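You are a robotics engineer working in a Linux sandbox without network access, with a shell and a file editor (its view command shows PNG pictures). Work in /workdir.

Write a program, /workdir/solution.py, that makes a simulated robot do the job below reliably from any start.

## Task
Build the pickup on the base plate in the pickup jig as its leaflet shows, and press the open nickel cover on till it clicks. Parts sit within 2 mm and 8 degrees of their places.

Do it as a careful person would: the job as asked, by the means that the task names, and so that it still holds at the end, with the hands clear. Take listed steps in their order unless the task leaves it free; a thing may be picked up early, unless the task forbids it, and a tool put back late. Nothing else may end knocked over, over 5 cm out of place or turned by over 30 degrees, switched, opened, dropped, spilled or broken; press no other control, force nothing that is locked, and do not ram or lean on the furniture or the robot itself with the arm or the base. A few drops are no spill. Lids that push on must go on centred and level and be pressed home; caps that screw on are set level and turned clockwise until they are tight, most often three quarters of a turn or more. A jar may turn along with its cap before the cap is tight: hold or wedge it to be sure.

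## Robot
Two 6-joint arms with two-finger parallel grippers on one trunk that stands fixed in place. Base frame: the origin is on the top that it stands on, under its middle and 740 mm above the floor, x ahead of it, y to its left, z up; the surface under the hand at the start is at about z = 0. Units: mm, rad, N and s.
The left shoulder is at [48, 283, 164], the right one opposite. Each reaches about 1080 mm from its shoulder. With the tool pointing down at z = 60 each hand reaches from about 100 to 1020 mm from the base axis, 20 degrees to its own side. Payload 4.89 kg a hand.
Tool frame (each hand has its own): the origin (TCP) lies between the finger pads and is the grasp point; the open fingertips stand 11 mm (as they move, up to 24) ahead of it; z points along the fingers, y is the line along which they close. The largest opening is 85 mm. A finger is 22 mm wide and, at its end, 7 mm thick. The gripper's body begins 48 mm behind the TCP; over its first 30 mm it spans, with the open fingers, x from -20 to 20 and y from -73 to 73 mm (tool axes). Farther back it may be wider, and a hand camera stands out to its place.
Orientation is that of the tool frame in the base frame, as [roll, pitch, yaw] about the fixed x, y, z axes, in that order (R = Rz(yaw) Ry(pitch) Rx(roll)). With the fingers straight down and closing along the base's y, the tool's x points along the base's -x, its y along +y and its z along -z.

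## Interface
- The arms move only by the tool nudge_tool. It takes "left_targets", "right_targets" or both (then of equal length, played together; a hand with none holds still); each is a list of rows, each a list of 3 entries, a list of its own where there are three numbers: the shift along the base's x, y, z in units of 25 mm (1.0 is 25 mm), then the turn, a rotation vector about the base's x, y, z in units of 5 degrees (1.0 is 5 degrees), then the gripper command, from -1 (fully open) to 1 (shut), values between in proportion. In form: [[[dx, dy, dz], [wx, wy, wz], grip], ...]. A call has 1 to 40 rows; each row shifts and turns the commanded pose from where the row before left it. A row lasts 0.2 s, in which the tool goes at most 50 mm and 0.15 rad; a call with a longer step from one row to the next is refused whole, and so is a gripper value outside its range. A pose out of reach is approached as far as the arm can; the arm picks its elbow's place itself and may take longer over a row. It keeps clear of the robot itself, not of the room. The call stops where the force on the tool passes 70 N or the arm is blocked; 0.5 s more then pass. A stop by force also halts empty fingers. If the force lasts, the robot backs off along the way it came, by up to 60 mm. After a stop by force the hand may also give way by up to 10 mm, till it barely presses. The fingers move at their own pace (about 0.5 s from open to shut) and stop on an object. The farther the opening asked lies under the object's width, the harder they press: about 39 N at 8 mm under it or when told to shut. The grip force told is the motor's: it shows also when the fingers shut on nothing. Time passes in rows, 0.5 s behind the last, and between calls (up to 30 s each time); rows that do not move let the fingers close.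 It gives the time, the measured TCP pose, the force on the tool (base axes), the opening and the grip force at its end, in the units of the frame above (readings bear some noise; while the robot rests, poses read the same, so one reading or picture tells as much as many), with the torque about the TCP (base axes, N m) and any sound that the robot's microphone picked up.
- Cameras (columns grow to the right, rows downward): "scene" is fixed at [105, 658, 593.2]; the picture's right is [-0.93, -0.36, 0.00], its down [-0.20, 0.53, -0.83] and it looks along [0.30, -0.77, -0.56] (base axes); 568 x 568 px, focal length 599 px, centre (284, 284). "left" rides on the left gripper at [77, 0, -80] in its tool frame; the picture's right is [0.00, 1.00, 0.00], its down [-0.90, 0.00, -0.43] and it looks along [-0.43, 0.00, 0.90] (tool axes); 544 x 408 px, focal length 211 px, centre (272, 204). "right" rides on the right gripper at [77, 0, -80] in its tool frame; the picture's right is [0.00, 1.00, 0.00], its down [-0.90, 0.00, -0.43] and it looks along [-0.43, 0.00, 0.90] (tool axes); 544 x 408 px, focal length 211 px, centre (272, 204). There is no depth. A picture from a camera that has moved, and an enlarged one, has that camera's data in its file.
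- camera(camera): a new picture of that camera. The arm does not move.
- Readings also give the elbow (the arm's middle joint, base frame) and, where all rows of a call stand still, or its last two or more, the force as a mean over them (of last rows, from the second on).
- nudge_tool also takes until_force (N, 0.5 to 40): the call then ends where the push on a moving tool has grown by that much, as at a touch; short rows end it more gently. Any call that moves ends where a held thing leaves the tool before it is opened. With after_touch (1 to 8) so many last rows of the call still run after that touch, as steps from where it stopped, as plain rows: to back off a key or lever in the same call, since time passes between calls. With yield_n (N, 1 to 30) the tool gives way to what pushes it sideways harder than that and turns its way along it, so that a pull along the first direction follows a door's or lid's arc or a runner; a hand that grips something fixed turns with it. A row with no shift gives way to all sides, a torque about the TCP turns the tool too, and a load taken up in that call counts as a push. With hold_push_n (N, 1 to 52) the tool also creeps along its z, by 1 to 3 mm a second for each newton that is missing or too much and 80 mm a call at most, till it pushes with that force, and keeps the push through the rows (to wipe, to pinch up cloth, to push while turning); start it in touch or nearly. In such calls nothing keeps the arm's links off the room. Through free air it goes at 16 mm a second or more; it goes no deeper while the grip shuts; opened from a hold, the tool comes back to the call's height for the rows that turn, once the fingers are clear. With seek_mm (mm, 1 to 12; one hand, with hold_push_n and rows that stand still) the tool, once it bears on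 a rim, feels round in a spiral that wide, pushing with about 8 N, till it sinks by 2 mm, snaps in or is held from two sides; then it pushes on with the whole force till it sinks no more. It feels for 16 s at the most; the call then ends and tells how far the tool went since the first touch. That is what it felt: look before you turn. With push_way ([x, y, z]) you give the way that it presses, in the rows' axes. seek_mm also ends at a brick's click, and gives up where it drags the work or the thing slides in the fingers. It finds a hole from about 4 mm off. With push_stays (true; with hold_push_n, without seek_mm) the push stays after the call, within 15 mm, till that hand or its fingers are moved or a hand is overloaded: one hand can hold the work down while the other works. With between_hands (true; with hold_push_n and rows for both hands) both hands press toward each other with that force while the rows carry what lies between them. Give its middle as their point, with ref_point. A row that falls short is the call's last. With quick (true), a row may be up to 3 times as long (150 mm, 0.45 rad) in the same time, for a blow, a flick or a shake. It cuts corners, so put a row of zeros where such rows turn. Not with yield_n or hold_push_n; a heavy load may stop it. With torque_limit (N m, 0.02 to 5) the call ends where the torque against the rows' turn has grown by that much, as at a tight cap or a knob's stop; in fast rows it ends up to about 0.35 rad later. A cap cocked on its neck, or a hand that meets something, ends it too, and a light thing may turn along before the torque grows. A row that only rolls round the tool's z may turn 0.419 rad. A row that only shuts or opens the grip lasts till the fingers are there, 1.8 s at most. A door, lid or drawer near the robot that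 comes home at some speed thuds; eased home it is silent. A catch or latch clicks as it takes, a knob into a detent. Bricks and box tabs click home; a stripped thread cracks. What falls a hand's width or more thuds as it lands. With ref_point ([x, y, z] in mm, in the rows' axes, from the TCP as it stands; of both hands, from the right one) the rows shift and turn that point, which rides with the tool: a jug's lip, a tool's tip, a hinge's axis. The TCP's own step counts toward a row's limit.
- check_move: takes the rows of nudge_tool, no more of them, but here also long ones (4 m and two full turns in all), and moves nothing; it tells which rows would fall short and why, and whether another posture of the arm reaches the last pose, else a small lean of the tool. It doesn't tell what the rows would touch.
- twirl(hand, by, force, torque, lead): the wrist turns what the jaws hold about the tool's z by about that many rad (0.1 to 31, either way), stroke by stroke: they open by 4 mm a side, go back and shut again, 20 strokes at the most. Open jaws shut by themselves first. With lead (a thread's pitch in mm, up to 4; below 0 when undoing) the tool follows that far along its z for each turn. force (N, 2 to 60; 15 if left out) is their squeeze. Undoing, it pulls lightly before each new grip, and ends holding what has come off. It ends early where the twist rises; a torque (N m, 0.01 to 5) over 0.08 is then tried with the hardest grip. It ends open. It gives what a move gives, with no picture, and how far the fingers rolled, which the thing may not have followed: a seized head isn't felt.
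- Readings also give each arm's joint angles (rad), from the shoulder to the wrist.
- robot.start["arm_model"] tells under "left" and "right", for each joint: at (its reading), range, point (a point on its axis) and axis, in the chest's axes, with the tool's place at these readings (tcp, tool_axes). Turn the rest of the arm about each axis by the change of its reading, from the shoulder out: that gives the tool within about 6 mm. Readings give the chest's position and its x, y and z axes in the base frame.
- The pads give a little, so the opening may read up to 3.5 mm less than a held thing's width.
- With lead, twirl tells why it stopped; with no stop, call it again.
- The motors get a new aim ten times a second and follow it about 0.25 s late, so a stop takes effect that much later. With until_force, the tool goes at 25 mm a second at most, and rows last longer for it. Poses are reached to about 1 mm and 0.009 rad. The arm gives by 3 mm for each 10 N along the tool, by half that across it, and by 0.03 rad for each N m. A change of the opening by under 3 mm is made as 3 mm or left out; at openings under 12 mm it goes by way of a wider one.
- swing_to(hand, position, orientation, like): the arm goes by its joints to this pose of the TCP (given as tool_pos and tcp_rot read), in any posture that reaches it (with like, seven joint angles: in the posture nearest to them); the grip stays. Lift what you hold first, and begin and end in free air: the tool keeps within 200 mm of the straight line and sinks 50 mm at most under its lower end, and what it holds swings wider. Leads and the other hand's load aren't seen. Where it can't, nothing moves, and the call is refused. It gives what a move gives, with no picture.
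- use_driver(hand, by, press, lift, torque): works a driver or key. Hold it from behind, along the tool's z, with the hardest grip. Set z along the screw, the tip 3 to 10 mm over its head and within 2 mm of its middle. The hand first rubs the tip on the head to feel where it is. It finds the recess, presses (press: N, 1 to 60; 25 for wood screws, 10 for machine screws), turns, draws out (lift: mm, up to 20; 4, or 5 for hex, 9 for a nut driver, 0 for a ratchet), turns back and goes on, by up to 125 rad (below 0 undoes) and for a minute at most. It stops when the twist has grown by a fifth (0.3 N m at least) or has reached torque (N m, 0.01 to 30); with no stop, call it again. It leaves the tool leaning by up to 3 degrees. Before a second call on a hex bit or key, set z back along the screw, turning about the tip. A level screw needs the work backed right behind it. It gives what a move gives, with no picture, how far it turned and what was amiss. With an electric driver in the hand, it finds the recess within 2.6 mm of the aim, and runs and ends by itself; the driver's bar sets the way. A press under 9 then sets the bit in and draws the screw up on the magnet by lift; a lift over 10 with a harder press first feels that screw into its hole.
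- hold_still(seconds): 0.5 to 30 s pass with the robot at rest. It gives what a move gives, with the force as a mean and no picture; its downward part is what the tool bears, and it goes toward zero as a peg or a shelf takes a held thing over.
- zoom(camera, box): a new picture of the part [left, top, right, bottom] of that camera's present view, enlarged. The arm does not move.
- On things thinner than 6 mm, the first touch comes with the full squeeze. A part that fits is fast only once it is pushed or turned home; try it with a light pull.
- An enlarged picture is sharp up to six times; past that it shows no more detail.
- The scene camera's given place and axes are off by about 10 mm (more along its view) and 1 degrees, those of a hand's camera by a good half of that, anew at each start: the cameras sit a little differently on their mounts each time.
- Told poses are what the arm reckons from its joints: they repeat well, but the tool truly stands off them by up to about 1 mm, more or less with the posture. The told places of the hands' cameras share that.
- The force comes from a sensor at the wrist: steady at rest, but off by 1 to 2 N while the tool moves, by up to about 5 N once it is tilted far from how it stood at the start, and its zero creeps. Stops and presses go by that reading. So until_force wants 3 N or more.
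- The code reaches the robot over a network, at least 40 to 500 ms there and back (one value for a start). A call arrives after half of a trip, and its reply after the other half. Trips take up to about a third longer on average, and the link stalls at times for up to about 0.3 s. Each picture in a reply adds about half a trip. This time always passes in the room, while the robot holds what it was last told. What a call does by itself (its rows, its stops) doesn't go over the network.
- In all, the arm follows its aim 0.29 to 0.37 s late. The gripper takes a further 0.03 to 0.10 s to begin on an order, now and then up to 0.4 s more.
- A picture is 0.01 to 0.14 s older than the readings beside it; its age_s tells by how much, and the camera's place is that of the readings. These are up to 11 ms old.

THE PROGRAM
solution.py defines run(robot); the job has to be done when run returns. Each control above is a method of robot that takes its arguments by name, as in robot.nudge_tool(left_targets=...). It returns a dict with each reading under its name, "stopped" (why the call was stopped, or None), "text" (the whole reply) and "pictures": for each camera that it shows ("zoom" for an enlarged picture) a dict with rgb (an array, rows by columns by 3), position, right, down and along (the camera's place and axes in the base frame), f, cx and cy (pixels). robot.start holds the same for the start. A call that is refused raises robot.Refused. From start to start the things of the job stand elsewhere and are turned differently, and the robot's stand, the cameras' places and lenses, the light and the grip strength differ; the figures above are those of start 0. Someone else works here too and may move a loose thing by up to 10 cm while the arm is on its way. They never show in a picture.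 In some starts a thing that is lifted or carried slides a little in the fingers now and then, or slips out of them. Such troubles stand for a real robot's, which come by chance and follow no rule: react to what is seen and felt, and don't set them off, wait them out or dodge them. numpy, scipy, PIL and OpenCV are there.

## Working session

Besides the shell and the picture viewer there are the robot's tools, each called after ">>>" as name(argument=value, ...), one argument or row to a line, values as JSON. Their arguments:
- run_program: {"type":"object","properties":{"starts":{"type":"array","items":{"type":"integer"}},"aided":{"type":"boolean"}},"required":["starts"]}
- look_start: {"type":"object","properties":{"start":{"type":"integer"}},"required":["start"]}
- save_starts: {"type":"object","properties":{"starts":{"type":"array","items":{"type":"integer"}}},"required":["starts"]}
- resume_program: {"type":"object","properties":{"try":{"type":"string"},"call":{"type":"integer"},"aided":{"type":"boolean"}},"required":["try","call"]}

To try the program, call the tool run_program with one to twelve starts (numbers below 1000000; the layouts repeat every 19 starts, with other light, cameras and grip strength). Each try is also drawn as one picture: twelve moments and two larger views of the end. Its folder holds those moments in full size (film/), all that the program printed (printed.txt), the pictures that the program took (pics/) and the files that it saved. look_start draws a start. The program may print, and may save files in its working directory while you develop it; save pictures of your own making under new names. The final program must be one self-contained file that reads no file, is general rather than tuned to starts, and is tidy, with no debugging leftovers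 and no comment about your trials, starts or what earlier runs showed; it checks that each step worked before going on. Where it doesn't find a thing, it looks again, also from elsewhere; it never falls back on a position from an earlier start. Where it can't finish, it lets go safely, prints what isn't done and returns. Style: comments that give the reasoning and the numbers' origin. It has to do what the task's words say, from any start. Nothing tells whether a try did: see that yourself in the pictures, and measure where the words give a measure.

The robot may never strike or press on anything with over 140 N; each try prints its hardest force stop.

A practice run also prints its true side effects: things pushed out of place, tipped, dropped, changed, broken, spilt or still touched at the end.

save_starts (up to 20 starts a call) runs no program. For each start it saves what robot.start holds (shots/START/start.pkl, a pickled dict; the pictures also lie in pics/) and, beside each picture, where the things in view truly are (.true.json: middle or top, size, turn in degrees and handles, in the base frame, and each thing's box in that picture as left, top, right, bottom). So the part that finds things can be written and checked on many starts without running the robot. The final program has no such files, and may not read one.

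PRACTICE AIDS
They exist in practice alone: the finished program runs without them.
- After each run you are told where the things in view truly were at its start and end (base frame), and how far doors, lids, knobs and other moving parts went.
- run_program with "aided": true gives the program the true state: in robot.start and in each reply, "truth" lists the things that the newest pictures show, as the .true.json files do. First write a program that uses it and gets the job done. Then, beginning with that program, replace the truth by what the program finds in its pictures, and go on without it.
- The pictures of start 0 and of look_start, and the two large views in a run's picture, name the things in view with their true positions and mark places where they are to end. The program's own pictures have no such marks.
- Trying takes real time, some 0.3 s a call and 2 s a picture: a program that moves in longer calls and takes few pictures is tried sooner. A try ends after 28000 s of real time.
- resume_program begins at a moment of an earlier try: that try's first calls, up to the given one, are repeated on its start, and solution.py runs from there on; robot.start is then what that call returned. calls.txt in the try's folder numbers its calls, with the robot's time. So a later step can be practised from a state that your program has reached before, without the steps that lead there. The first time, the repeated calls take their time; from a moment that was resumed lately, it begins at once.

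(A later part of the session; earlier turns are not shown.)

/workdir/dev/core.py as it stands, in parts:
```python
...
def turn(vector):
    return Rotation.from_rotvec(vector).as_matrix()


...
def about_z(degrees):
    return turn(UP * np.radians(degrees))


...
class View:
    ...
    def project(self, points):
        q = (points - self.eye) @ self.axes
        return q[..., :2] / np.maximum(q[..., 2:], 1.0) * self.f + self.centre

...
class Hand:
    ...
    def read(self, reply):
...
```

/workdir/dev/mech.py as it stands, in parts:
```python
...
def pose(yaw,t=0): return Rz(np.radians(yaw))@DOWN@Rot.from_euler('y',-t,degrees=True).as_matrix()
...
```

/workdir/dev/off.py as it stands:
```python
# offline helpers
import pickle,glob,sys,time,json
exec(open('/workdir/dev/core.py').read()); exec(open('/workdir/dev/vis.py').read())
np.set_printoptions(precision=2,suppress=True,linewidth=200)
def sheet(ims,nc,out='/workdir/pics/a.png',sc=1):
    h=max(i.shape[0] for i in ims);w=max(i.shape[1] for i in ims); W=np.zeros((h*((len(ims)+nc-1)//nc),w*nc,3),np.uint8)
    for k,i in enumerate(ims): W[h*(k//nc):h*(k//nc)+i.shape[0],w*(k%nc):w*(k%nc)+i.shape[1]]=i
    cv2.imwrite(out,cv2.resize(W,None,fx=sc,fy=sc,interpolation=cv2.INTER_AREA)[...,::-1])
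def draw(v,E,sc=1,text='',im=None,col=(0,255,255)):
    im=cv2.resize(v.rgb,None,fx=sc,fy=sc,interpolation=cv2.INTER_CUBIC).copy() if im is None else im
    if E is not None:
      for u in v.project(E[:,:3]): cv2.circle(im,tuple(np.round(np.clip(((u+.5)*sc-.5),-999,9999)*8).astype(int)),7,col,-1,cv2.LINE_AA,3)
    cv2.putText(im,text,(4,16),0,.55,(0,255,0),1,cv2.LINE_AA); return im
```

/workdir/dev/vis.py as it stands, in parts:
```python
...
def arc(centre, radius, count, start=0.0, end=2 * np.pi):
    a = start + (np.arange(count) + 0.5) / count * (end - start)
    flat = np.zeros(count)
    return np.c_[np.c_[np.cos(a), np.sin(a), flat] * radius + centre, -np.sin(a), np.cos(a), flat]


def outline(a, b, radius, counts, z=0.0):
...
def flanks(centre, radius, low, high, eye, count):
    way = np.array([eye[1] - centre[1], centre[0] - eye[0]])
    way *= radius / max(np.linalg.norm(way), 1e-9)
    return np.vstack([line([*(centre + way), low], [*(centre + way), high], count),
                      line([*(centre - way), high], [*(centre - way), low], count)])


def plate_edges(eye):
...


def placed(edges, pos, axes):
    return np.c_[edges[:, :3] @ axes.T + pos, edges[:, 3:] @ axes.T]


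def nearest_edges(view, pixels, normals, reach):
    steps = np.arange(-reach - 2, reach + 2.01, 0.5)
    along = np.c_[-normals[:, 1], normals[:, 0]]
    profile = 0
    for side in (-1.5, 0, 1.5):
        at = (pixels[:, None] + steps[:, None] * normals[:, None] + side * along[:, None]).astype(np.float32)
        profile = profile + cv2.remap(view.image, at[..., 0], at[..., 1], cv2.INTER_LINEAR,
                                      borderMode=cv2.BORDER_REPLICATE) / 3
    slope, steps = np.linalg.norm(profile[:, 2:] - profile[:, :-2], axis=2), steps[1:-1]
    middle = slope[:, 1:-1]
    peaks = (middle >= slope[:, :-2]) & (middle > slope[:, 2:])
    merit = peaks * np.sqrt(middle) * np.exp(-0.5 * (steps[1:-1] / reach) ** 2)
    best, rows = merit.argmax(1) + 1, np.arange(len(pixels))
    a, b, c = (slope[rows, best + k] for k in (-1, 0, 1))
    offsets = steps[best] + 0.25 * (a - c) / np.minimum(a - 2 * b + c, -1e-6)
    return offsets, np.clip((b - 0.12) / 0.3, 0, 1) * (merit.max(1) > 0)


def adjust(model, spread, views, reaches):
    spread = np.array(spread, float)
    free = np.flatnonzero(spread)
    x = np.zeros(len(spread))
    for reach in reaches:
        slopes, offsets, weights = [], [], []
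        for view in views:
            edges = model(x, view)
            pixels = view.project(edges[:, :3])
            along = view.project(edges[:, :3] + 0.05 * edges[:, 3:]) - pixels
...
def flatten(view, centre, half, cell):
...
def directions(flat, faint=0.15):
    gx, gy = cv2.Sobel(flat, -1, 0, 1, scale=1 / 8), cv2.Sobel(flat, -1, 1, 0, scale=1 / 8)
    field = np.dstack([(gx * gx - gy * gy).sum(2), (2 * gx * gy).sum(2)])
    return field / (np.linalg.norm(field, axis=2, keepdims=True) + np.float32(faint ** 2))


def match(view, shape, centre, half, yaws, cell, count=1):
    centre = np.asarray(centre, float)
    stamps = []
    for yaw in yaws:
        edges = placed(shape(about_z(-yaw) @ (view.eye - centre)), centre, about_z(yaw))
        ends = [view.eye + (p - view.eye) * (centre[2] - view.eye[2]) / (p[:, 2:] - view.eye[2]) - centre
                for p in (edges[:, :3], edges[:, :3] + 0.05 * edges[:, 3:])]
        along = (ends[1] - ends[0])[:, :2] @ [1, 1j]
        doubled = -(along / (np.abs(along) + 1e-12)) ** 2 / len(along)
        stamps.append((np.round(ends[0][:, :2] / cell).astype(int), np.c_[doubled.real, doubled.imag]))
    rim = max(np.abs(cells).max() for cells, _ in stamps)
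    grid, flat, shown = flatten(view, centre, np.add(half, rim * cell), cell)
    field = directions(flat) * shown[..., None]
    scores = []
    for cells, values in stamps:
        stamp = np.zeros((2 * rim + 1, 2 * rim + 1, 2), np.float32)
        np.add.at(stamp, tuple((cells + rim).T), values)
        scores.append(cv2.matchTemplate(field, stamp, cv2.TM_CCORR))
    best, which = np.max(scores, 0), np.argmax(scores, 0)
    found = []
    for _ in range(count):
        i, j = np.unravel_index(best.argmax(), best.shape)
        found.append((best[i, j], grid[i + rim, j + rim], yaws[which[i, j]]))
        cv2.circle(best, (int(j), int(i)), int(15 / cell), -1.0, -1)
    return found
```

```bash
cd /workdir
python - <<'E'
s=open('/workdir/dev/vis.py').read()
a=s.index('def plate_edges'); b=s.index('def placed')
s=s[:a]+'''def plate_edges(eye):
    pins = [flanks(np.array([a * 9.0, b * 30.5]), 1.17, 1.2, 9.3, eye, 10) for a in (-1, 1) for b in (-1, 1)]
    return np.vstack([outline(20.58, 36.38, 0.4, (20, 36, 0))] + pins)


def coil_edges(pole, lift):
    poles = [arc([0, y, lift], pole, 14) for y in POLES]
    pin_holes = [arc([0, y, 0], 1.56, 8) for y in (-30.5, 30.5)]
    return np.vstack([outline(8.86, 34.0, 8.2, (1, 20, 6))] + poles + pin_holes)


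def slug_edges(eye):
    near, side = np.copysign(1.0, eye[2]), np.arctan2(eye[1], eye[0])
    edges = [flanks(np.zeros(2), 2.44, -6.2, 6.2, eye, 12)]
    if abs(eye[2]) > 0.6 * np.linalg.norm(eye):
        edges += [arc([0, 0, 7 * near], 1.6, 14), arc([0, 0, 6.2 * near], 2.44, 14),
                  arc([0, 0, -6.2 * near], 2.44, 8, side - 1.2, side + 1.2)]
    else:
        edges += [arc([0, 0, 7 * near], 1.6, 6, side + 1.9, side + 4.4), arc([0, 0, -7 * near], 1.6, 6, side - 1.2, side + 1.2)]
        edges += [arc([0, 0, z], 2.44, 6, side - 1.0, side + 1.0) for z in (-6.2, 6.2)]
    return np.vstack(edges)


POLES = np.arange(-25.0, 26.0, 10.0)
EDGES = {
    "plate": plate_edges,
    "magnet": lambda eye: outline(6.25, 31.0, 0.2, (10, 20, 0)),
    "spacer": lambda eye: outline(4.04, 27.0, 0.2, (10, 20, 0)),
    "black coil": lambda eye: coil_edges(2.83, 0.4),
    "cream coil": lambda eye: coil_edges(2.68, 0.0),
    "cover": lambda eye: np.r_[outline(20.67, 36.5, 4.1, (14, 24, 3)), outline(15.67, 32.35, 2.0, (14, 24, 2))],
    "slug": slug_edges,
}


'''+s[b:]
a=s.index('def match')
s=s[:a]+'''def match(views, kind, centre, half, turns, cell, count=1):
    centre = np.asarray(centre, float)
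    rim = int(np.ceil((18 if kind == "slug" else 70 if kind == "jig" else 48) / cell))
    scores = 0
    for view in views:
        grid, flat, shown = flatten(view, centre, np.add(half, rim * cell), cell)
        field = directions(flat) * shown[..., None]
        maps = []
        for axes in turns:
            edges = placed(EDGES[kind](axes.T @ (view.eye - centre)), centre, axes)
            a, b = (view.eye + (p - view.eye) * (centre[2] - view.eye[2]) / (p[:, 2:] - view.eye[2]) - centre
                    for p in (edges[:, :3], edges[:, :3] + 0.05 * edges[:, 3:]))
            along = (b - a)[:, :2] @ [1, 1j]
            doubled = -(along / (np.abs(along) + 1e-12)) ** 2 / len(along)
            stamp = np.zeros((2 * rim + 1, 2 * rim + 1, 2), np.float32)
            cells = np.clip(np.round(a[:, :2] / cell).astype(int) + rim, 0, 2 * rim)
            np.add.at(stamp, tuple(cells.T), np.c_[doubled.real, doubled.imag])
            maps.append(cv2.matchTemplate(field, stamp, cv2.TM_CCORR))
        scores = scores + np.array(maps) / len(views)
    best, which = scores.max(0), scores.argmax(0)
    found = []
    for _ in range(count):
        i, j = np.unravel_index(best.argmax(), best.shape)
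        found.append(Pose(grid[i + rim, j + rim], turns[which[i, j]], best[i, j]))
        cv2.circle(best, (int(j), int(i)), int(10 / cell), -1.0, -1)
    return found


class Pose:
    def __init__(self, pos, axes, score=0.0):
        self.pos, self.axes, self.score = np.array(pos, float), axes, float(score)

    def at(self, *offset):
        return self.pos + self.axes @ offset


def fit(views, kind, pose, spread, reaches=(5, 3, 2, 2)):
    shapes = {view: EDGES[kind](pose.axes.T @ (view.eye - pose.pos)) for view in views}

    def moved(x):
        return pose.pos + x[:3], pose.axes @ turn(x[3:])
    x, quality = adjust(lambda x, view: placed(shapes[view], *moved(x)), spread, views, reaches)
    return Pose(*moved(x), quality)


def colours(view, points):
    pixels = view.project(np.asarray(points, float)).astype(np.float32)[None]
    return cv2.remap(view.image, pixels[..., 0], pixels[..., 1], cv2.INTER_LINEAR,
                     borderMode=cv2.BORDER_REPLICATE)[0] ** 2 - 8
'''
open('/workdir/dev/vis.py','w').write(s)
E
cat >> dev/off.py <<'E'
def load(pat='runs/01[45]*/log.pkl'):
    M=pickle.load(open('/workdir/dev/mounts.pkl','rb'))
    for d in sorted(glob.glob(pat)):
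        D=pickle.load(open(d,'rb')); D['m']=M[d][:6]; D['zb']=M[d][8]; D['s']=int(d.split('start')[1].split('/')[0]); yield D
NAMES={'magnet':'bar magnet','spacer':'maple spacer','black coil':'black screw coil','cream coil':'cream slug coil','cover':'open nickel cover','slug':'pole slug'}
def truth(D,k):
    S=[]
    for t in D['truth']:
        if t['name']==NAMES[k] and all(np.linalg.norm(np.subtract(t['centre'],q['centre']))>5 for q in S): S.append(t)
    return S
def show(v,kind,p,sc=1,text='',im=None,col=(0,255,255)): return draw(v,placed(EDGES[kind](p.axes.T@(v.eye-p.pos)),p.pos,p.axes),sc,text,im,col)
E
cat > /tmp/a.py <<'E'
exec(open('/workdir/dev/off.py').read())
Z={'magnet':18,'spacer':18,'cream coil':11,'cover':17}
turns=[about_z(a) for a in np.arange(0,180,4)]
for D in load():
    V=[View(l['pic'],D['m']) for l in D['log'] if l['tag']=='survey']; J=D['J']
    C=[[x,J[1]+y] for i,x in enumerate((J[0]+130,J[0]-20,J[0]-170)) for y in (-240,0,240)[::1-2*(i%2)]]
    out=''; t0=time.time()
    for k,z in Z.items():
        F=[]
        for v,c in zip(V,C): F+=match([v],k,[*c,z],[110,150],turns,1.,4)
        F.sort(key=lambda f:-f.score); G=[]
        for f in F:
            if all(np.linalg.norm(f.pos-g.pos)>10 for g in G): G.append(f)
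        T=truth(D,k)+(truth(D,'black coil') if 'coil' in k else [])
        ok=[min(np.linalg.norm(g.pos[:2]-t['centre'][:2]) for t in T)<4 for g in G]
        n=2 if k in('spacer','cream coil') else 1
        fl=[g for g,o in zip(G,ok) if not o][0]
        out+=' | %s '%k[:3]+' '.join('%.2f'%g.score for g,o in zip(G,ok) if o)+' F%.2f (%d,%d)'%(fl.score,*(fl.pos-J)[:2])
    print(D['s'],out,'%.0fs'%(time.time()-t0))
E
python /tmp/a.py
```

```text
19  | mag 0.89 F0.77 (-70,141) | spa 0.95 0.95 F0.71 (221,204) | cre 0.94 0.85 F0.63 (128,-200) | cov 0.98 F0.62 (131,-30) 14s
20  | mag 0.87 F0.72 (-68,142) | spa 0.96 0.95 F0.71 (218,-188) | cre 0.95 0.83 F0.60 (-42,233) | cov 0.99 F0.68 (77,249) 14s
21  | mag 0.93 F0.74 (41,141) | spa 0.96 0.89 F0.73 (198,263) | cre 0.91 0.89 F0.58 (-123,-124) | cov 0.98 F0.73 (135,-143) 15s
22  | mag 0.96 F0.74 (-67,141) | spa 0.96 0.95 F0.67 (226,240) | cre 0.91 0.84 F0.63 (143,98) | cov 0.99 F0.67 (66,350) 14s
23  | mag 0.98 F0.78 (-68,139) | spa 0.96 0.96 F0.71 (219,229) | cre 0.96 0.88 F0.60 (87,-136) | cov 0.99 F0.59 (-73,-337) 14s
24  | mag 0.96 F0.80 (-67,141) | spa 0.95 0.94 F0.69 (215,-92) | cre 0.90 F0.60 (-133,101) | cov 0.99 F0.71 (110,-96) 13s
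25  | mag 0.96 F0.72 (40,140) | spa 0.95 0.95 F0.69 (224,-205) | cre 0.95 0.90 F0.65 (-101,44) | cov 0.97 F0.62 (67,349) 12s
26  | mag 0.89 F0.80 (-66,141) | spa 0.94 0.93 F0.68 (223,-204) | cre 0.95 0.85 F0.62 (-147,-77) | cov 0.97 F0.59 (-72,-332) 12s
27  | mag 0.97 F0.80 (-68,141) | spa 0.96 0.96 F0.73 (222,-206) | cre 0.96 0.82 F0.63 (134,65) | cov 0.98 F0.66 (121,-12) 13s
28  | mag 0.96 F0.78 (-67,142) | spa 0.94 0.93 F0.75 (46,138) | cre 0.85 0.83 F0.57 (117,155) | cov 0.96 F0.63 (67,351) 12s
29  | mag 0.85 F0.76 (232,94) | spa 0.95 0.94 F0.73 (205,186) | cre 0.95 0.88 F0.63 (-80,-8) | cov 0.98 F0.60 (-155,-213) 11s
30  | mag 0.91 F0.70 (-6,-58) | spa 0.94 0.93 F0.70 (44,133) | cre 0.88 0.83 F0.58 (-130,-189) | cov 0.96 F0.62 (-90,18) 12s
31  | mag 0.97 F0.73 (237,122) | spa 0.95 0.91 F0.70 (222,-209) | cre 0.92 0.84 F0.59 (-141,59) | cov 0.99 F0.62 (66,349) 13s
32  | mag 0.93 F0.69 (240,120) | spa 0.95 0.95 F0.69 (223,210) | cre 0.94 0.87 F0.61 (102,66) | cov 0.99 F0.60 (68,348) 12s
33  | mag 0.89 F0.74 (226,229) | spa 0.94 0.93 F0.72 (222,-122) | cre 0.95 0.91 F0.62 (-78,-102) | cov 0.96 F0.61 (-71,-332) 11s
34  | mag 0.97 F0.71 (-66,137) | spa 0.95 0.95 F0.79 (228,-41) | cre 0.93 0.87 F0.60 (71,36) | cov 0.98 F0.58 (-70,-332) 13s
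35  | mag 0.91 F0.71 (-68,138) | spa 0.95 0.95 F0.69 (221,-208) | cre 0.96 0.84 F0.60 (-102,73) | cov 0.98 F0.62 (111,53) 14s
36  | mag 0.97 F0.76 (233,120) | spa 0.95 0.94 F0.71 (201,209) | cre 0.89 0.86 F0.61 (96,85) | cov 0.98 F0.59 (-132,68) 14s
37  | mag 0.90 F0.71 (237,122) | spa 0.96 0.94 F0.69 (44,134) | cre 0.89 0.86 F0.60 (153,90) | cov 0.99 F0.59 (66,348) 14s
39  | mag 0.87 F0.79 (240,137) | spa 0.96 0.95 F0.72 (43,136) | cre 0.95 0.83 F0.60 (-90,-1) | cov 0.98 F0.61 (-72,-331) 14s
42  | mag 0.98 F0.71 (232,145) | spa 0.96 0.95 F0.68 (212,-188) | cre 0.96 0.92 F0.59 (73,-150) | cov 0.97 F0.60 (-71,-333) 13s
47  | mag 0.98 F0.69 (235,124) | spa 0.95 0.95 F0.69 (221,211) | cre 0.91 0.88 F0.59 (-181,21) | cov 0.97 F0.56 (66,349) 14s
```

```bash
cd /workdir && ls && ls dev && cat dev/core.py
```

```text
dev
pics
runs
shots
solution.py
start0
tools_ls.py
cal0.py
cal1.py
cal2.py
collect.py
core.py
lib0.py
m0.npy
m2_0.npy
m2_1.npy
mech.py
mont.py
mounts.pkl
off.py
plot.py
vis.py
vis0.py
import cv2
import numpy as np
from scipy.spatial.transform import Rotation

DOWN = np.diag([-1.0, 1.0, -1.0])
UP = np.array([0.0, 0.0, 1.0])
CAMERA_AT = np.array([77.0, 0.0, -80.0])
CAMERA_AXES = np.array([[0, -0.9023, -0.431], [1, 0, 0], [0, -0.431, 0.9023]])


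def turn(vector):
    return Rotation.from_rotvec(vector).as_matrix()


def turn_vector(matrix):
    return Rotation.from_matrix(matrix).as_rotvec()


def about_z(degrees):
    return turn(UP * np.radians(degrees))


def tool_axes(yaw, pitch=0.0, roll=0.0):
    return about_z(yaw) @ DOWN @ turn(np.radians([roll, -pitch, 0]))


def yaw_of(axes):
    return np.degrees(np.arctan2(-axes[0, 1], axes[1, 1]))


def wrap(degrees, period=360.0):
    return (degrees + period / 2) % period - period / 2


def fingertip(opening):
    return 24.2 - 57 + np.sqrt(57 ** 2 - (opening / 2 - 5.5) ** 2)


class View:
    def __init__(self, picture, mount=np.zeros(6)):
        self.rgb = np.asarray(picture["rgb"])
        self.f = picture["f"]
        self.centre = np.array([picture["cx"], picture["cy"]]) - 0.5
        u, _, vt = np.linalg.svd(np.array([picture[k] for k in ("right", "down", "along")], float).T)
        self.told = np.array(picture["position"], float), u @ vt
        self.image = cv2.GaussianBlur(np.sqrt(self.rgb.astype(np.float32) + 8), (0, 0), 0.7)
        self.set_mount(mount)

    def set_mount(self, mount):
        eye, axes = self.told
        self.eye, self.axes = eye + axes @ mount[:3], axes @ turn(mount[3:6])

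    def project(self, points):
        q = (points - self.eye) @ self.axes
        return q[..., :2] / np.maximum(q[..., 2:], 1.0) * self.f + self.centre

    def shows(self, points):
        pixels = self.project(points)
        return ((pixels > 3) & (pixels < np.array(self.rgb.shape[1::-1]) - 4)).all(-1)


class Hand:
    def __init__(self, robot, side):
        self.robot, self.side = robot, side
        self.base = np.array(robot.start["arm_model"][side]["point"][0][:2], float)
        self.lens = robot.start["pictures"][side]
        self.mount = np.zeros(6)
        self.grip = -1.0
        self.read(robot.start)
        self.aim, self.aim_axes = self.pos, self.axes

    def read(self, reply):
        self.pos = np.array(reply[self.side + "_tool_pos"], float)
        self.axes = Rotation.from_euler("xyz", reply[self.side + "_tcp_rot"]).as_matrix()
        self.force = np.array(reply[self.side + "_wrist_force"], float)
        self.width = reply[self.side + "_gripper_width"]
        self.squeeze = reply[self.side + "_gripper_force"]
        self.stopped = reply.get("stopped")
        self.heard = reply.get("heard") or ""

    def heading(self, pos):
        d = pos[:2] - self.base
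        offset = np.arcsin(min(1.0, 133 / np.linalg.norm(d)))
        return np.degrees(np.arctan2(d[1], d[0]) + (offset if self.side == "left" else -offset))

    def keep_off(self, pos, distance):
        d = pos[:2] - self.base
        return np.r_[self.base + d * max(1.0, distance / np.linalg.norm(d)), pos[2]]

    def rows_to(self, start, start_axes, end, end_axes, step):
        def unwound(pos, axes):
            return self.heading(pos) + wrap(yaw_of(axes) - self.heading(pos))
        spin = unwound(end, end_axes) - unwound(start, start_axes)
        lean = turn_vector(end_axes @ (about_z(spin) @ start_axes).T)
        radius = min(320.0, *(np.linalg.norm(p[:2] - self.base) for p in (start, end)))
        way = np.array([self.keep_off(p, radius) for p in np.linspace(start, end, 50)])
        along = np.r_[0, np.cumsum(np.linalg.norm(np.diff(way, axis=0), axis=1) + 1e-9)]
        angle = np.hypot(np.radians(spin), np.linalg.norm(lean))
        shares = np.linspace(0, 1, 1 + int(np.ceil(max(along[-1] / step, angle / 0.135))))
        shifts = np.diff([np.interp(shares * along[-1], along, c) for c in way.T]).T
        turns = [turn(lean * s) @ about_z(spin * s) for s in shares]
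        return [[(shift / 25).tolist(), (np.degrees(turn_vector(b @ a.T)) / 5).tolist(), self.grip]
                for shift, a, b in zip(shifts, turns, turns[1:])]

    def overlook(self, point, eye):
        point = np.asarray(point, float)
        eye = self.keep_off(np.asarray(eye, float), 280.0)
        axes = turn(np.cross(-UP, (point - eye) / np.linalg.norm(point - eye))) @ DOWN
        return self.move(eye - axes @ CAMERA_AT, axes)

    def play(self, rows, **options):
        for k in range(0, len(rows), 40):
            self.read(self.robot.nudge_tool(**{self.side + "_targets": rows[k:k + 40]}, **options))
            if self.stopped:
                break

    def move(self, pos, axes=None, step=35.0, **options):
        pos = np.array(pos, float)
        axes = self.aim_axes if axes is None else axes
        self.play(self.rows_to(self.aim, self.aim_axes, pos, axes, step) + [[[0, 0, 0], [0, 0, 0], self.grip]], **options)
        self.aim = self.pos + 0.8 * np.clip(pos - self.pos, -0.55, 0.55)
        self.aim_axes = turn(0.8 * np.clip(turn_vector(axes @ self.axes.T), -0.005, 0.005)) @ self.axes
        return not self.stopped and np.linalg.norm(pos - self.pos) < 3

    def reaches(self, pos, axes):
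        rows = self.rows_to(self.aim, self.aim_axes, np.array(pos, float), axes, 60.0)
        return "fall short" not in self.robot.check_move(**{self.side + "_targets": rows})["text"]

    def open_to(self, width):
        self.grip = float(np.clip(1 - width / 42.5, -1, 1))
        self.play([[[0, 0, 0], [0, 0, 0], self.grip]])

    def picture(self):
        return View(self.robot.camera(camera=self.side)["pictures"][self.side], self.mount)

    def look(self, point, span):
        axes = self.axes @ CAMERA_AXES
        eye = self.pos + self.axes @ CAMERA_AT + axes @ self.mount[:3]
        q = (axes @ turn(self.mount[3:])).T @ (np.asarray(point) - eye)
        size = np.array(self.lens["rgb"].shape[1::-1], float)
        half = size * np.clip(span * self.lens["f"] / q[2] / size[0], 1 / 6, 1) / 2
        middle = np.clip(q[:2] / q[2] * self.lens["f"] + size / 2, half, size - half)
        reply = self.robot.zoom(camera=self.side, box=[*(middle - half), *(middle + half)])
        self.last = reply
        return View(reply["pictures"]["zoom"], self.mount)
```

```bash
cd /workdir && cat dev/vis.py && cat dev/off.py && cat dev/collect.py
```

```text
def line(a, b, count, trim=0.5):
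    a, b = np.array(a, float), np.array(b, float)
    way = (b - a) / np.linalg.norm(b - a)
    return np.c_[np.linspace(a + trim * way, b - trim * way, count), np.tile(way, (count, 1))]


def arc(centre, radius, count, start=0.0, end=2 * np.pi):
    a = start + (np.arange(count) + 0.5) / count * (end - start)
    flat = np.zeros(count)
    return np.c_[np.c_[np.cos(a), np.sin(a), flat] * radius + centre, -np.sin(a), np.cos(a), flat]


def outline(a, b, radius, counts, z=0.0):
    across, along, corner = counts
    edges = []
    for k, (i, j) in enumerate(((1, 1), (-1, 1), (-1, -1), (1, -1))):
        edges.append(arc([i * (a - radius), j * (b - radius), z], radius, corner, k * np.pi / 2, (k + 1) * np.pi / 2))
    for s in (1, -1):
        edges.append(line([s * a, -s * b, z], [s * a, s * b, z], along, radius + 0.6))
        edges.append(line([s * a, s * b, z], [-s * a, s * b, z], across, radius + 0.6))
    return np.vstack(edges)


def flanks(centre, radius, low, high, eye, count):
    way = np.array([eye[1] - centre[1], centre[0] - eye[0]])
    way *= radius / max(np.linalg.norm(way), 1e-9)
    return np.vstack([line([*(centre + way), low], [*(centre + way), high], count),
                      line([*(centre - way), high], [*(centre - way), low], count)])


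def plate_edges(eye):
    pins = [flanks(np.array([a * 9.0, b * 30.5]), 1.17, 1.2, 9.3, eye, 10) for a in (-1, 1) for b in (-1, 1)]
    return np.vstack([outline(20.58, 36.38, 0.4, (20, 36, 0))] + pins)


def coil_edges(pole, lift):
    poles = [arc([0, y, lift], pole, 14) for y in POLES]
    pin_holes = [arc([0, y, 0], 1.56, 8) for y in (-30.5, 30.5)]
    return np.vstack([outline(8.86, 34.0, 8.2, (1, 20, 6))] + poles + pin_holes)


def slug_edges(eye):
    near, side = np.copysign(1.0, eye[2]), np.arctan2(eye[1], eye[0])
    edges = [flanks(np.zeros(2), 2.44, -6.2, 6.2, eye, 12)]
    if abs(eye[2]) > 0.6 * np.linalg.norm(eye):
        edges += [arc([0, 0, 7 * near], 1.6, 14), arc([0, 0, 6.2 * near], 2.44, 14),
                  arc([0, 0, -6.2 * near], 2.44, 8, side - 1.2, side + 1.2)]
    else:
        edges += [arc([0, 0, 7 * near], 1.6, 6, side + 1.9, side + 4.4), arc([0, 0, -7 * near], 1.6, 6, side - 1.2, side + 1.2)]
        edges += [arc([0, 0, z], 2.44, 6, side - 1.0, side + 1.0) for z in (-6.2, 6.2)]
    return np.vstack(edges)


POLES = np.arange(-25.0, 26.0, 10.0)
EDGES = {
    "plate": plate_edges,
    "magnet": lambda eye: outline(6.25, 31.0, 0.2, (10, 20, 0)),
    "spacer": lambda eye: outline(4.04, 27.0, 0.2, (10, 20, 0)),
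    "black coil": lambda eye: coil_edges(2.83, 0.4),
    "cream coil": lambda eye: coil_edges(2.68, 0.0),
    "cover": lambda eye: np.r_[outline(20.67, 36.5, 4.1, (14, 24, 3)), outline(15.67, 32.35, 2.0, (14, 24, 2))],
    "slug": slug_edges,
}


def placed(edges, pos, axes):
    return np.c_[edges[:, :3] @ axes.T + pos, edges[:, 3:] @ axes.T]


def nearest_edges(view, pixels, normals, reach):
    steps = np.arange(-reach - 2, reach + 2.01, 0.5)
    along = np.c_[-normals[:, 1], normals[:, 0]]
    profile = 0
    for side in (-1.5, 0, 1.5):
        at = (pixels[:, None] + steps[:, None] * normals[:, None] + side * along[:, None]).astype(np.float32)
        profile = profile + cv2.remap(view.image, at[..., 0], at[..., 1], cv2.INTER_LINEAR,
                                      borderMode=cv2.BORDER_REPLICATE) / 3
    slope, steps = np.linalg.norm(profile[:, 2:] - profile[:, :-2], axis=2), steps[1:-1]
    middle = slope[:, 1:-1]
    peaks = (middle >= slope[:, :-2]) & (middle > slope[:, 2:])
    merit = peaks * np.sqrt(middle) * np.exp(-0.5 * (steps[1:-1] / reach) ** 2)
    best, rows = merit.argmax(1) + 1, np.arange(len(pixels))
    a, b, c = (slope[rows, best + k] for k in (-1, 0, 1))
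    offsets = steps[best] + 0.25 * (a - c) / np.minimum(a - 2 * b + c, -1e-6)
    return offsets, np.clip((b - 0.12) / 0.3, 0, 1) * (merit.max(1) > 0)


def adjust(model, spread, views, reaches):
    spread = np.array(spread, float)
    free = np.flatnonzero(spread)
    x = np.zeros(len(spread))
    for reach in reaches:
        slopes, offsets, weights = [], [], []
        for view in views:
            edges = model(x, view)
            pixels = view.project(edges[:, :3])
            along = view.project(edges[:, :3] + 0.05 * edges[:, 3:]) - pixels
            normals = np.c_[along[:, 1], -along[:, 0]] / (np.linalg.norm(along, axis=1, keepdims=True) + 1e-12)
            shown = view.shows(edges[:, :3])
            offset, weight = nearest_edges(view, pixels, normals, reach)
            nudged = [view.project(model(x + 1e-3 * spread * (np.arange(len(x)) == i), view)[:, :3]) for i in free]
            slopes.append((1e3 * ((np.array(nudged) - pixels) * normals).sum(2)).T[shown])
            offsets.append(offset[shown])
            weights.append(weight[shown])
        slopes, offsets, weights = np.vstack(slopes), np.concatenate(offsets), np.concatenate(weights)
        step = np.zeros(len(free))
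        for _ in range(8):
            w = weights / (1 + ((offsets - slopes @ step) / max(0.5, reach / 4)) ** 2) ** 2
            step = np.linalg.solve((slopes.T * w) @ slopes + np.eye(len(free)),
                                   (slopes.T * w) @ offsets - x[free] / spread[free])
        x[free] += step * spread[free]
    agree = (np.abs(offsets - slopes @ step) < 1.0) * weights
    return x, agree.sum() / max(len(agree), 20)


def flatten(view, centre, half, cell):
    ticks = [np.arange(-n, n + 1) * cell for n in np.ceil(np.broadcast_to(half, 2) / cell).astype(int)]
    grid = np.stack(np.meshgrid(*ticks, [0.0], indexing="ij"), -1)[:, :, 0] + centre
    pixels = view.project(grid).astype(np.float32)
    coarser = cell * view.f / max((centre - view.eye) @ view.axes[:, 2], 50.0)
    image = cv2.GaussianBlur(view.image, (0, 0), 0.4 * coarser) if coarser > 1.4 else view.image
    flat = cv2.remap(image, pixels[..., 0], pixels[..., 1], cv2.INTER_LINEAR, borderMode=cv2.BORDER_REPLICATE)
    return grid, flat, view.shows(grid)


def directions(flat, faint=0.15):
    gx, gy = cv2.Sobel(flat, -1, 0, 1, scale=1 / 8), cv2.Sobel(flat, -1, 1, 0, scale=1 / 8)
    field = np.dstack([(gx * gx - gy * gy).sum(2), (2 * gx * gy).sum(2)])
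    return field / (np.linalg.norm(field, axis=2, keepdims=True) + np.float32(faint ** 2))


def match(views, kind, centre, half, turns, cell, count=1):
    centre = np.asarray(centre, float)
    rim = int(np.ceil((18 if kind == "slug" else 70 if kind == "jig" else 48) / cell))
    scores = 0
    for view in views:
        grid, flat, shown = flatten(view, centre, np.add(half, rim * cell), cell)
        field = directions(flat) * shown[..., None]
        maps = []
        for axes in turns:
            edges = placed(EDGES[kind](axes.T @ (view.eye - centre)), centre, axes)
            a, b = (view.eye + (p - view.eye) * (centre[2] - view.eye[2]) / (p[:, 2:] - view.eye[2]) - centre
                    for p in (edges[:, :3], edges[:, :3] + 0.05 * edges[:, 3:]))
            along = (b - a)[:, :2] @ [1, 1j]
            doubled = -(along / (np.abs(along) + 1e-12)) ** 2 / len(along)
            stamp = np.zeros((2 * rim + 1, 2 * rim + 1, 2), np.float32)
            cells = np.clip(np.round(a[:, :2] / cell).astype(int) + rim, 0, 2 * rim)
            np.add.at(stamp, tuple(cells.T), np.c_[doubled.real, doubled.imag])
            maps.append(cv2.matchTemplate(field, stamp, cv2.TM_CCORR))
        scores = scores + np.array(maps) / len(views)
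    best, which = scores.max(0), scores.argmax(0)
    found = []
    for _ in range(count):
        i, j = np.unravel_index(best.argmax(), best.shape)
        found.append(Pose(grid[i + rim, j + rim], turns[which[i, j]], best[i, j]))
        cv2.circle(best, (int(j), int(i)), int(10 / cell), -1.0, -1)
    return found


class Pose:
    def __init__(self, pos, axes, score=0.0):
        self.pos, self.axes, self.score = np.array(pos, float), axes, float(score)

    def at(self, *offset):
        return self.pos + self.axes @ offset


def fit(views, kind, pose, spread, reaches=(5, 3, 2, 2)):
    shapes = {view: EDGES[kind](pose.axes.T @ (view.eye - pose.pos)) for view in views}

    def moved(x):
        return pose.pos + x[:3], pose.axes @ turn(x[3:])
    x, quality = adjust(lambda x, view: placed(shapes[view], *moved(x)), spread, views, reaches)
    return Pose(*moved(x), quality)


def colours(view, points):
    pixels = view.project(np.asarray(points, float)).astype(np.float32)[None]
    return cv2.remap(view.image, pixels[..., 0], pixels[..., 1], cv2.INTER_LINEAR,
                     borderMode=cv2.BORDER_REPLICATE)[0] ** 2 - 8
# offline helpers
import pickle,glob,sys,time,json
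exec(open('/workdir/dev/core.py').read()); exec(open('/workdir/dev/vis.py').read())
np.set_printoptions(precision=2,suppress=True,linewidth=200)
def sheet(ims,nc,out='/workdir/pics/a.png',sc=1):
    h=max(i.shape[0] for i in ims);w=max(i.shape[1] for i in ims); W=np.zeros((h*((len(ims)+nc-1)//nc),w*nc,3),np.uint8)
    for k,i in enumerate(ims): W[h*(k//nc):h*(k//nc)+i.shape[0],w*(k%nc):w*(k%nc)+i.shape[1]]=i
    cv2.imwrite(out,cv2.resize(W,None,fx=sc,fy=sc,interpolation=cv2.INTER_AREA)[...,::-1])
def draw(v,E,sc=1,text='',im=None,col=(0,255,255)):
    im=cv2.resize(v.rgb,None,fx=sc,fy=sc,interpolation=cv2.INTER_CUBIC).copy() if im is None else im
    if E is not None:
      for u in v.project(E[:,:3]): cv2.circle(im,tuple(np.round(np.clip(((u+.5)*sc-.5),-999,9999)*8).astype(int)),7,col,-1,cv2.LINE_AA,3)
    cv2.putText(im,text,(4,16),0,.55,(0,255,0),1,cv2.LINE_AA); return im
def load(pat='runs/01[45]*/log.pkl'):
    M=pickle.load(open('/workdir/dev/mounts.pkl','rb'))
    for d in sorted(glob.glob(pat)):
        D=pickle.load(open(d,'rb')); D['m']=M[d][:6]; D['zb']=M[d][8]; D['s']=int(d.split('start')[1].split('/')[0]); yield D
NAMES={'magnet':'bar magnet','spacer':'maple spacer','black coil':'black screw coil','cream coil':'cream slug coil','cover':'open nickel cover','slug':'pole slug'}
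def truth(D,k):
    S=[]
    for t in D['truth']:
        if t['name']==NAMES[k] and all(np.linalg.norm(np.subtract(t['centre'],q['centre']))>5 for q in S): S.append(t)
    return S
def show(v,kind,p,sc=1,text='',im=None,col=(0,255,255)): return draw(v,placed(EDGES[kind](p.axes.T@(v.eye-p.pos)),p.pos,p.axes),sc,text,im,col)


import pickle
JY=[0,500,0,50,100,-100,0,-50,-100,50,0,0,0,-100,0,0,0,-50,-100]
def run(robot):
    log=[]; truth={}
    def note(r):
        for t in r.get('truth') or []:
            truth[(t['name'],tuple(np.round(np.array(t['centre'])/3)))]=t
    note(robot.start)
    H={s:Hand(robot,s) for s in ('left','right')}
    def keep(tag,h,r,key='zoom'):
        note(r); log.append(dict(tag=tag,pic=r['pictures'][key],pos=h.pos,axes=h.axes,side=h.side,truth=r.get('truth'),w=h.width))
    def look(tag,h,p,span): h.look(p,span); keep(tag,h,h.last)
    try:
        for s,h in H.items():
            if not h.move(h.keep_off(np.array([330,h.pos[1],400]),330)): print('park',s,h.pos,h.stopped)
        for s,h in H.items(): keep('wide',h,robot.camera(camera=s),s)
        keep('scene',h,robot.camera(camera='scene'),'scene')
        sp=[t['centre'] for t in truth.values() if t['name']=='maple spacer']
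        J=np.array([334 if max(c[0] for c in sp)>335 else 284, round((np.mean([c[1] for c in sp])-150)/50)*50, 26.])
        print('J',J)
        h,o=sorted(H.values(),key=lambda h:abs(np.linalg.norm(J[:2]-h.base)-580)+(h.side=='right')); sg=1 if h.side=='left' else -1
        if not o.move([-190,-sg*850,400],tool_axes(-sg*90)): print('park2',o.pos,o.stopped)
        def go(p,R):
            if not h.move(p,R): print('short',np.round(p),np.round(h.pos),round(yaw_of(R)),h.stopped)
        def over(p,z,k=1):
            if not h.overlook(p,[*(J+k*(p-J))[:2],z]): print('short over',np.round(p),np.round(h.pos),h.stopped)
        over(J,340); look('jig',h,J,345)
        a0=h.heading(J); print('heading',a0)
        for yaw,pitch,roll,dx,dy,dz in ((0,0,0,70,0,55),(0,0,0,0,0,130),(0,0,0,0,0,55),(0,-25,0,0,0,60),(0,0,22,20,0,60),(0,0,-22,20,0,60),(-90,0,0,20,0,55),(90,0,0,20,0,55),(180,0,0,20,0,55)):
            R=tool_axes(yaw,pitch,roll)
            if abs(wrap(yaw-a0))>160: continue
            p=J+about_z(yaw)@[dx,dy,0]-R[:,2]*dz
            go(p,R); look('cal',h,J,120)
        go([J[0],J[1],260],tool_axes(0))
        for i,x in enumerate((J[0]+130,J[0]-20,J[0]-170)):
            for y in (-240,0,240)[::1-2*(i%2)]:
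                over([x,J[1]+y,0],360,.6); look('survey',h,[x,J[1]+y,0],345)
        seen=[]
        for t in list(truth.values()):
            n=t['name']; c=np.array(t['centre'])
            if n not in ('pole slug','black screw coil','cream slug coil','open nickel cover','bar magnet','maple spacer'): continue
            if any(np.linalg.norm(c-q)<6 for q in seen): continue
            seen.append(c)
            yaw=0 if n=='pole slug' else wrap(t['yaw']+(0 if n=='bar magnet' else 90),180)
            top=c+[0,0,t['size'][2]/2]
            go([*h.aim[:2],max(h.aim[2],120)],h.aim_axes); over(c,280,.8); look('top '+n,h,c,160)
            R=tool_axes(yaw)
            if np.linalg.norm(c[:2]-h.base)<265: continue
            go([c[0],c[1],120],R); go(top+[0,0,30],R); look('near '+n,h,c,110 if n!='pole slug' else 40)
        go([*h.aim[:2],150],h.aim_axes)
    finally:
        pickle.dump(dict(log=log,truth=list(truth.values()),start=robot.start['pictures'],J=J),open('log.pkl','wb')); print(' '*2500)
```

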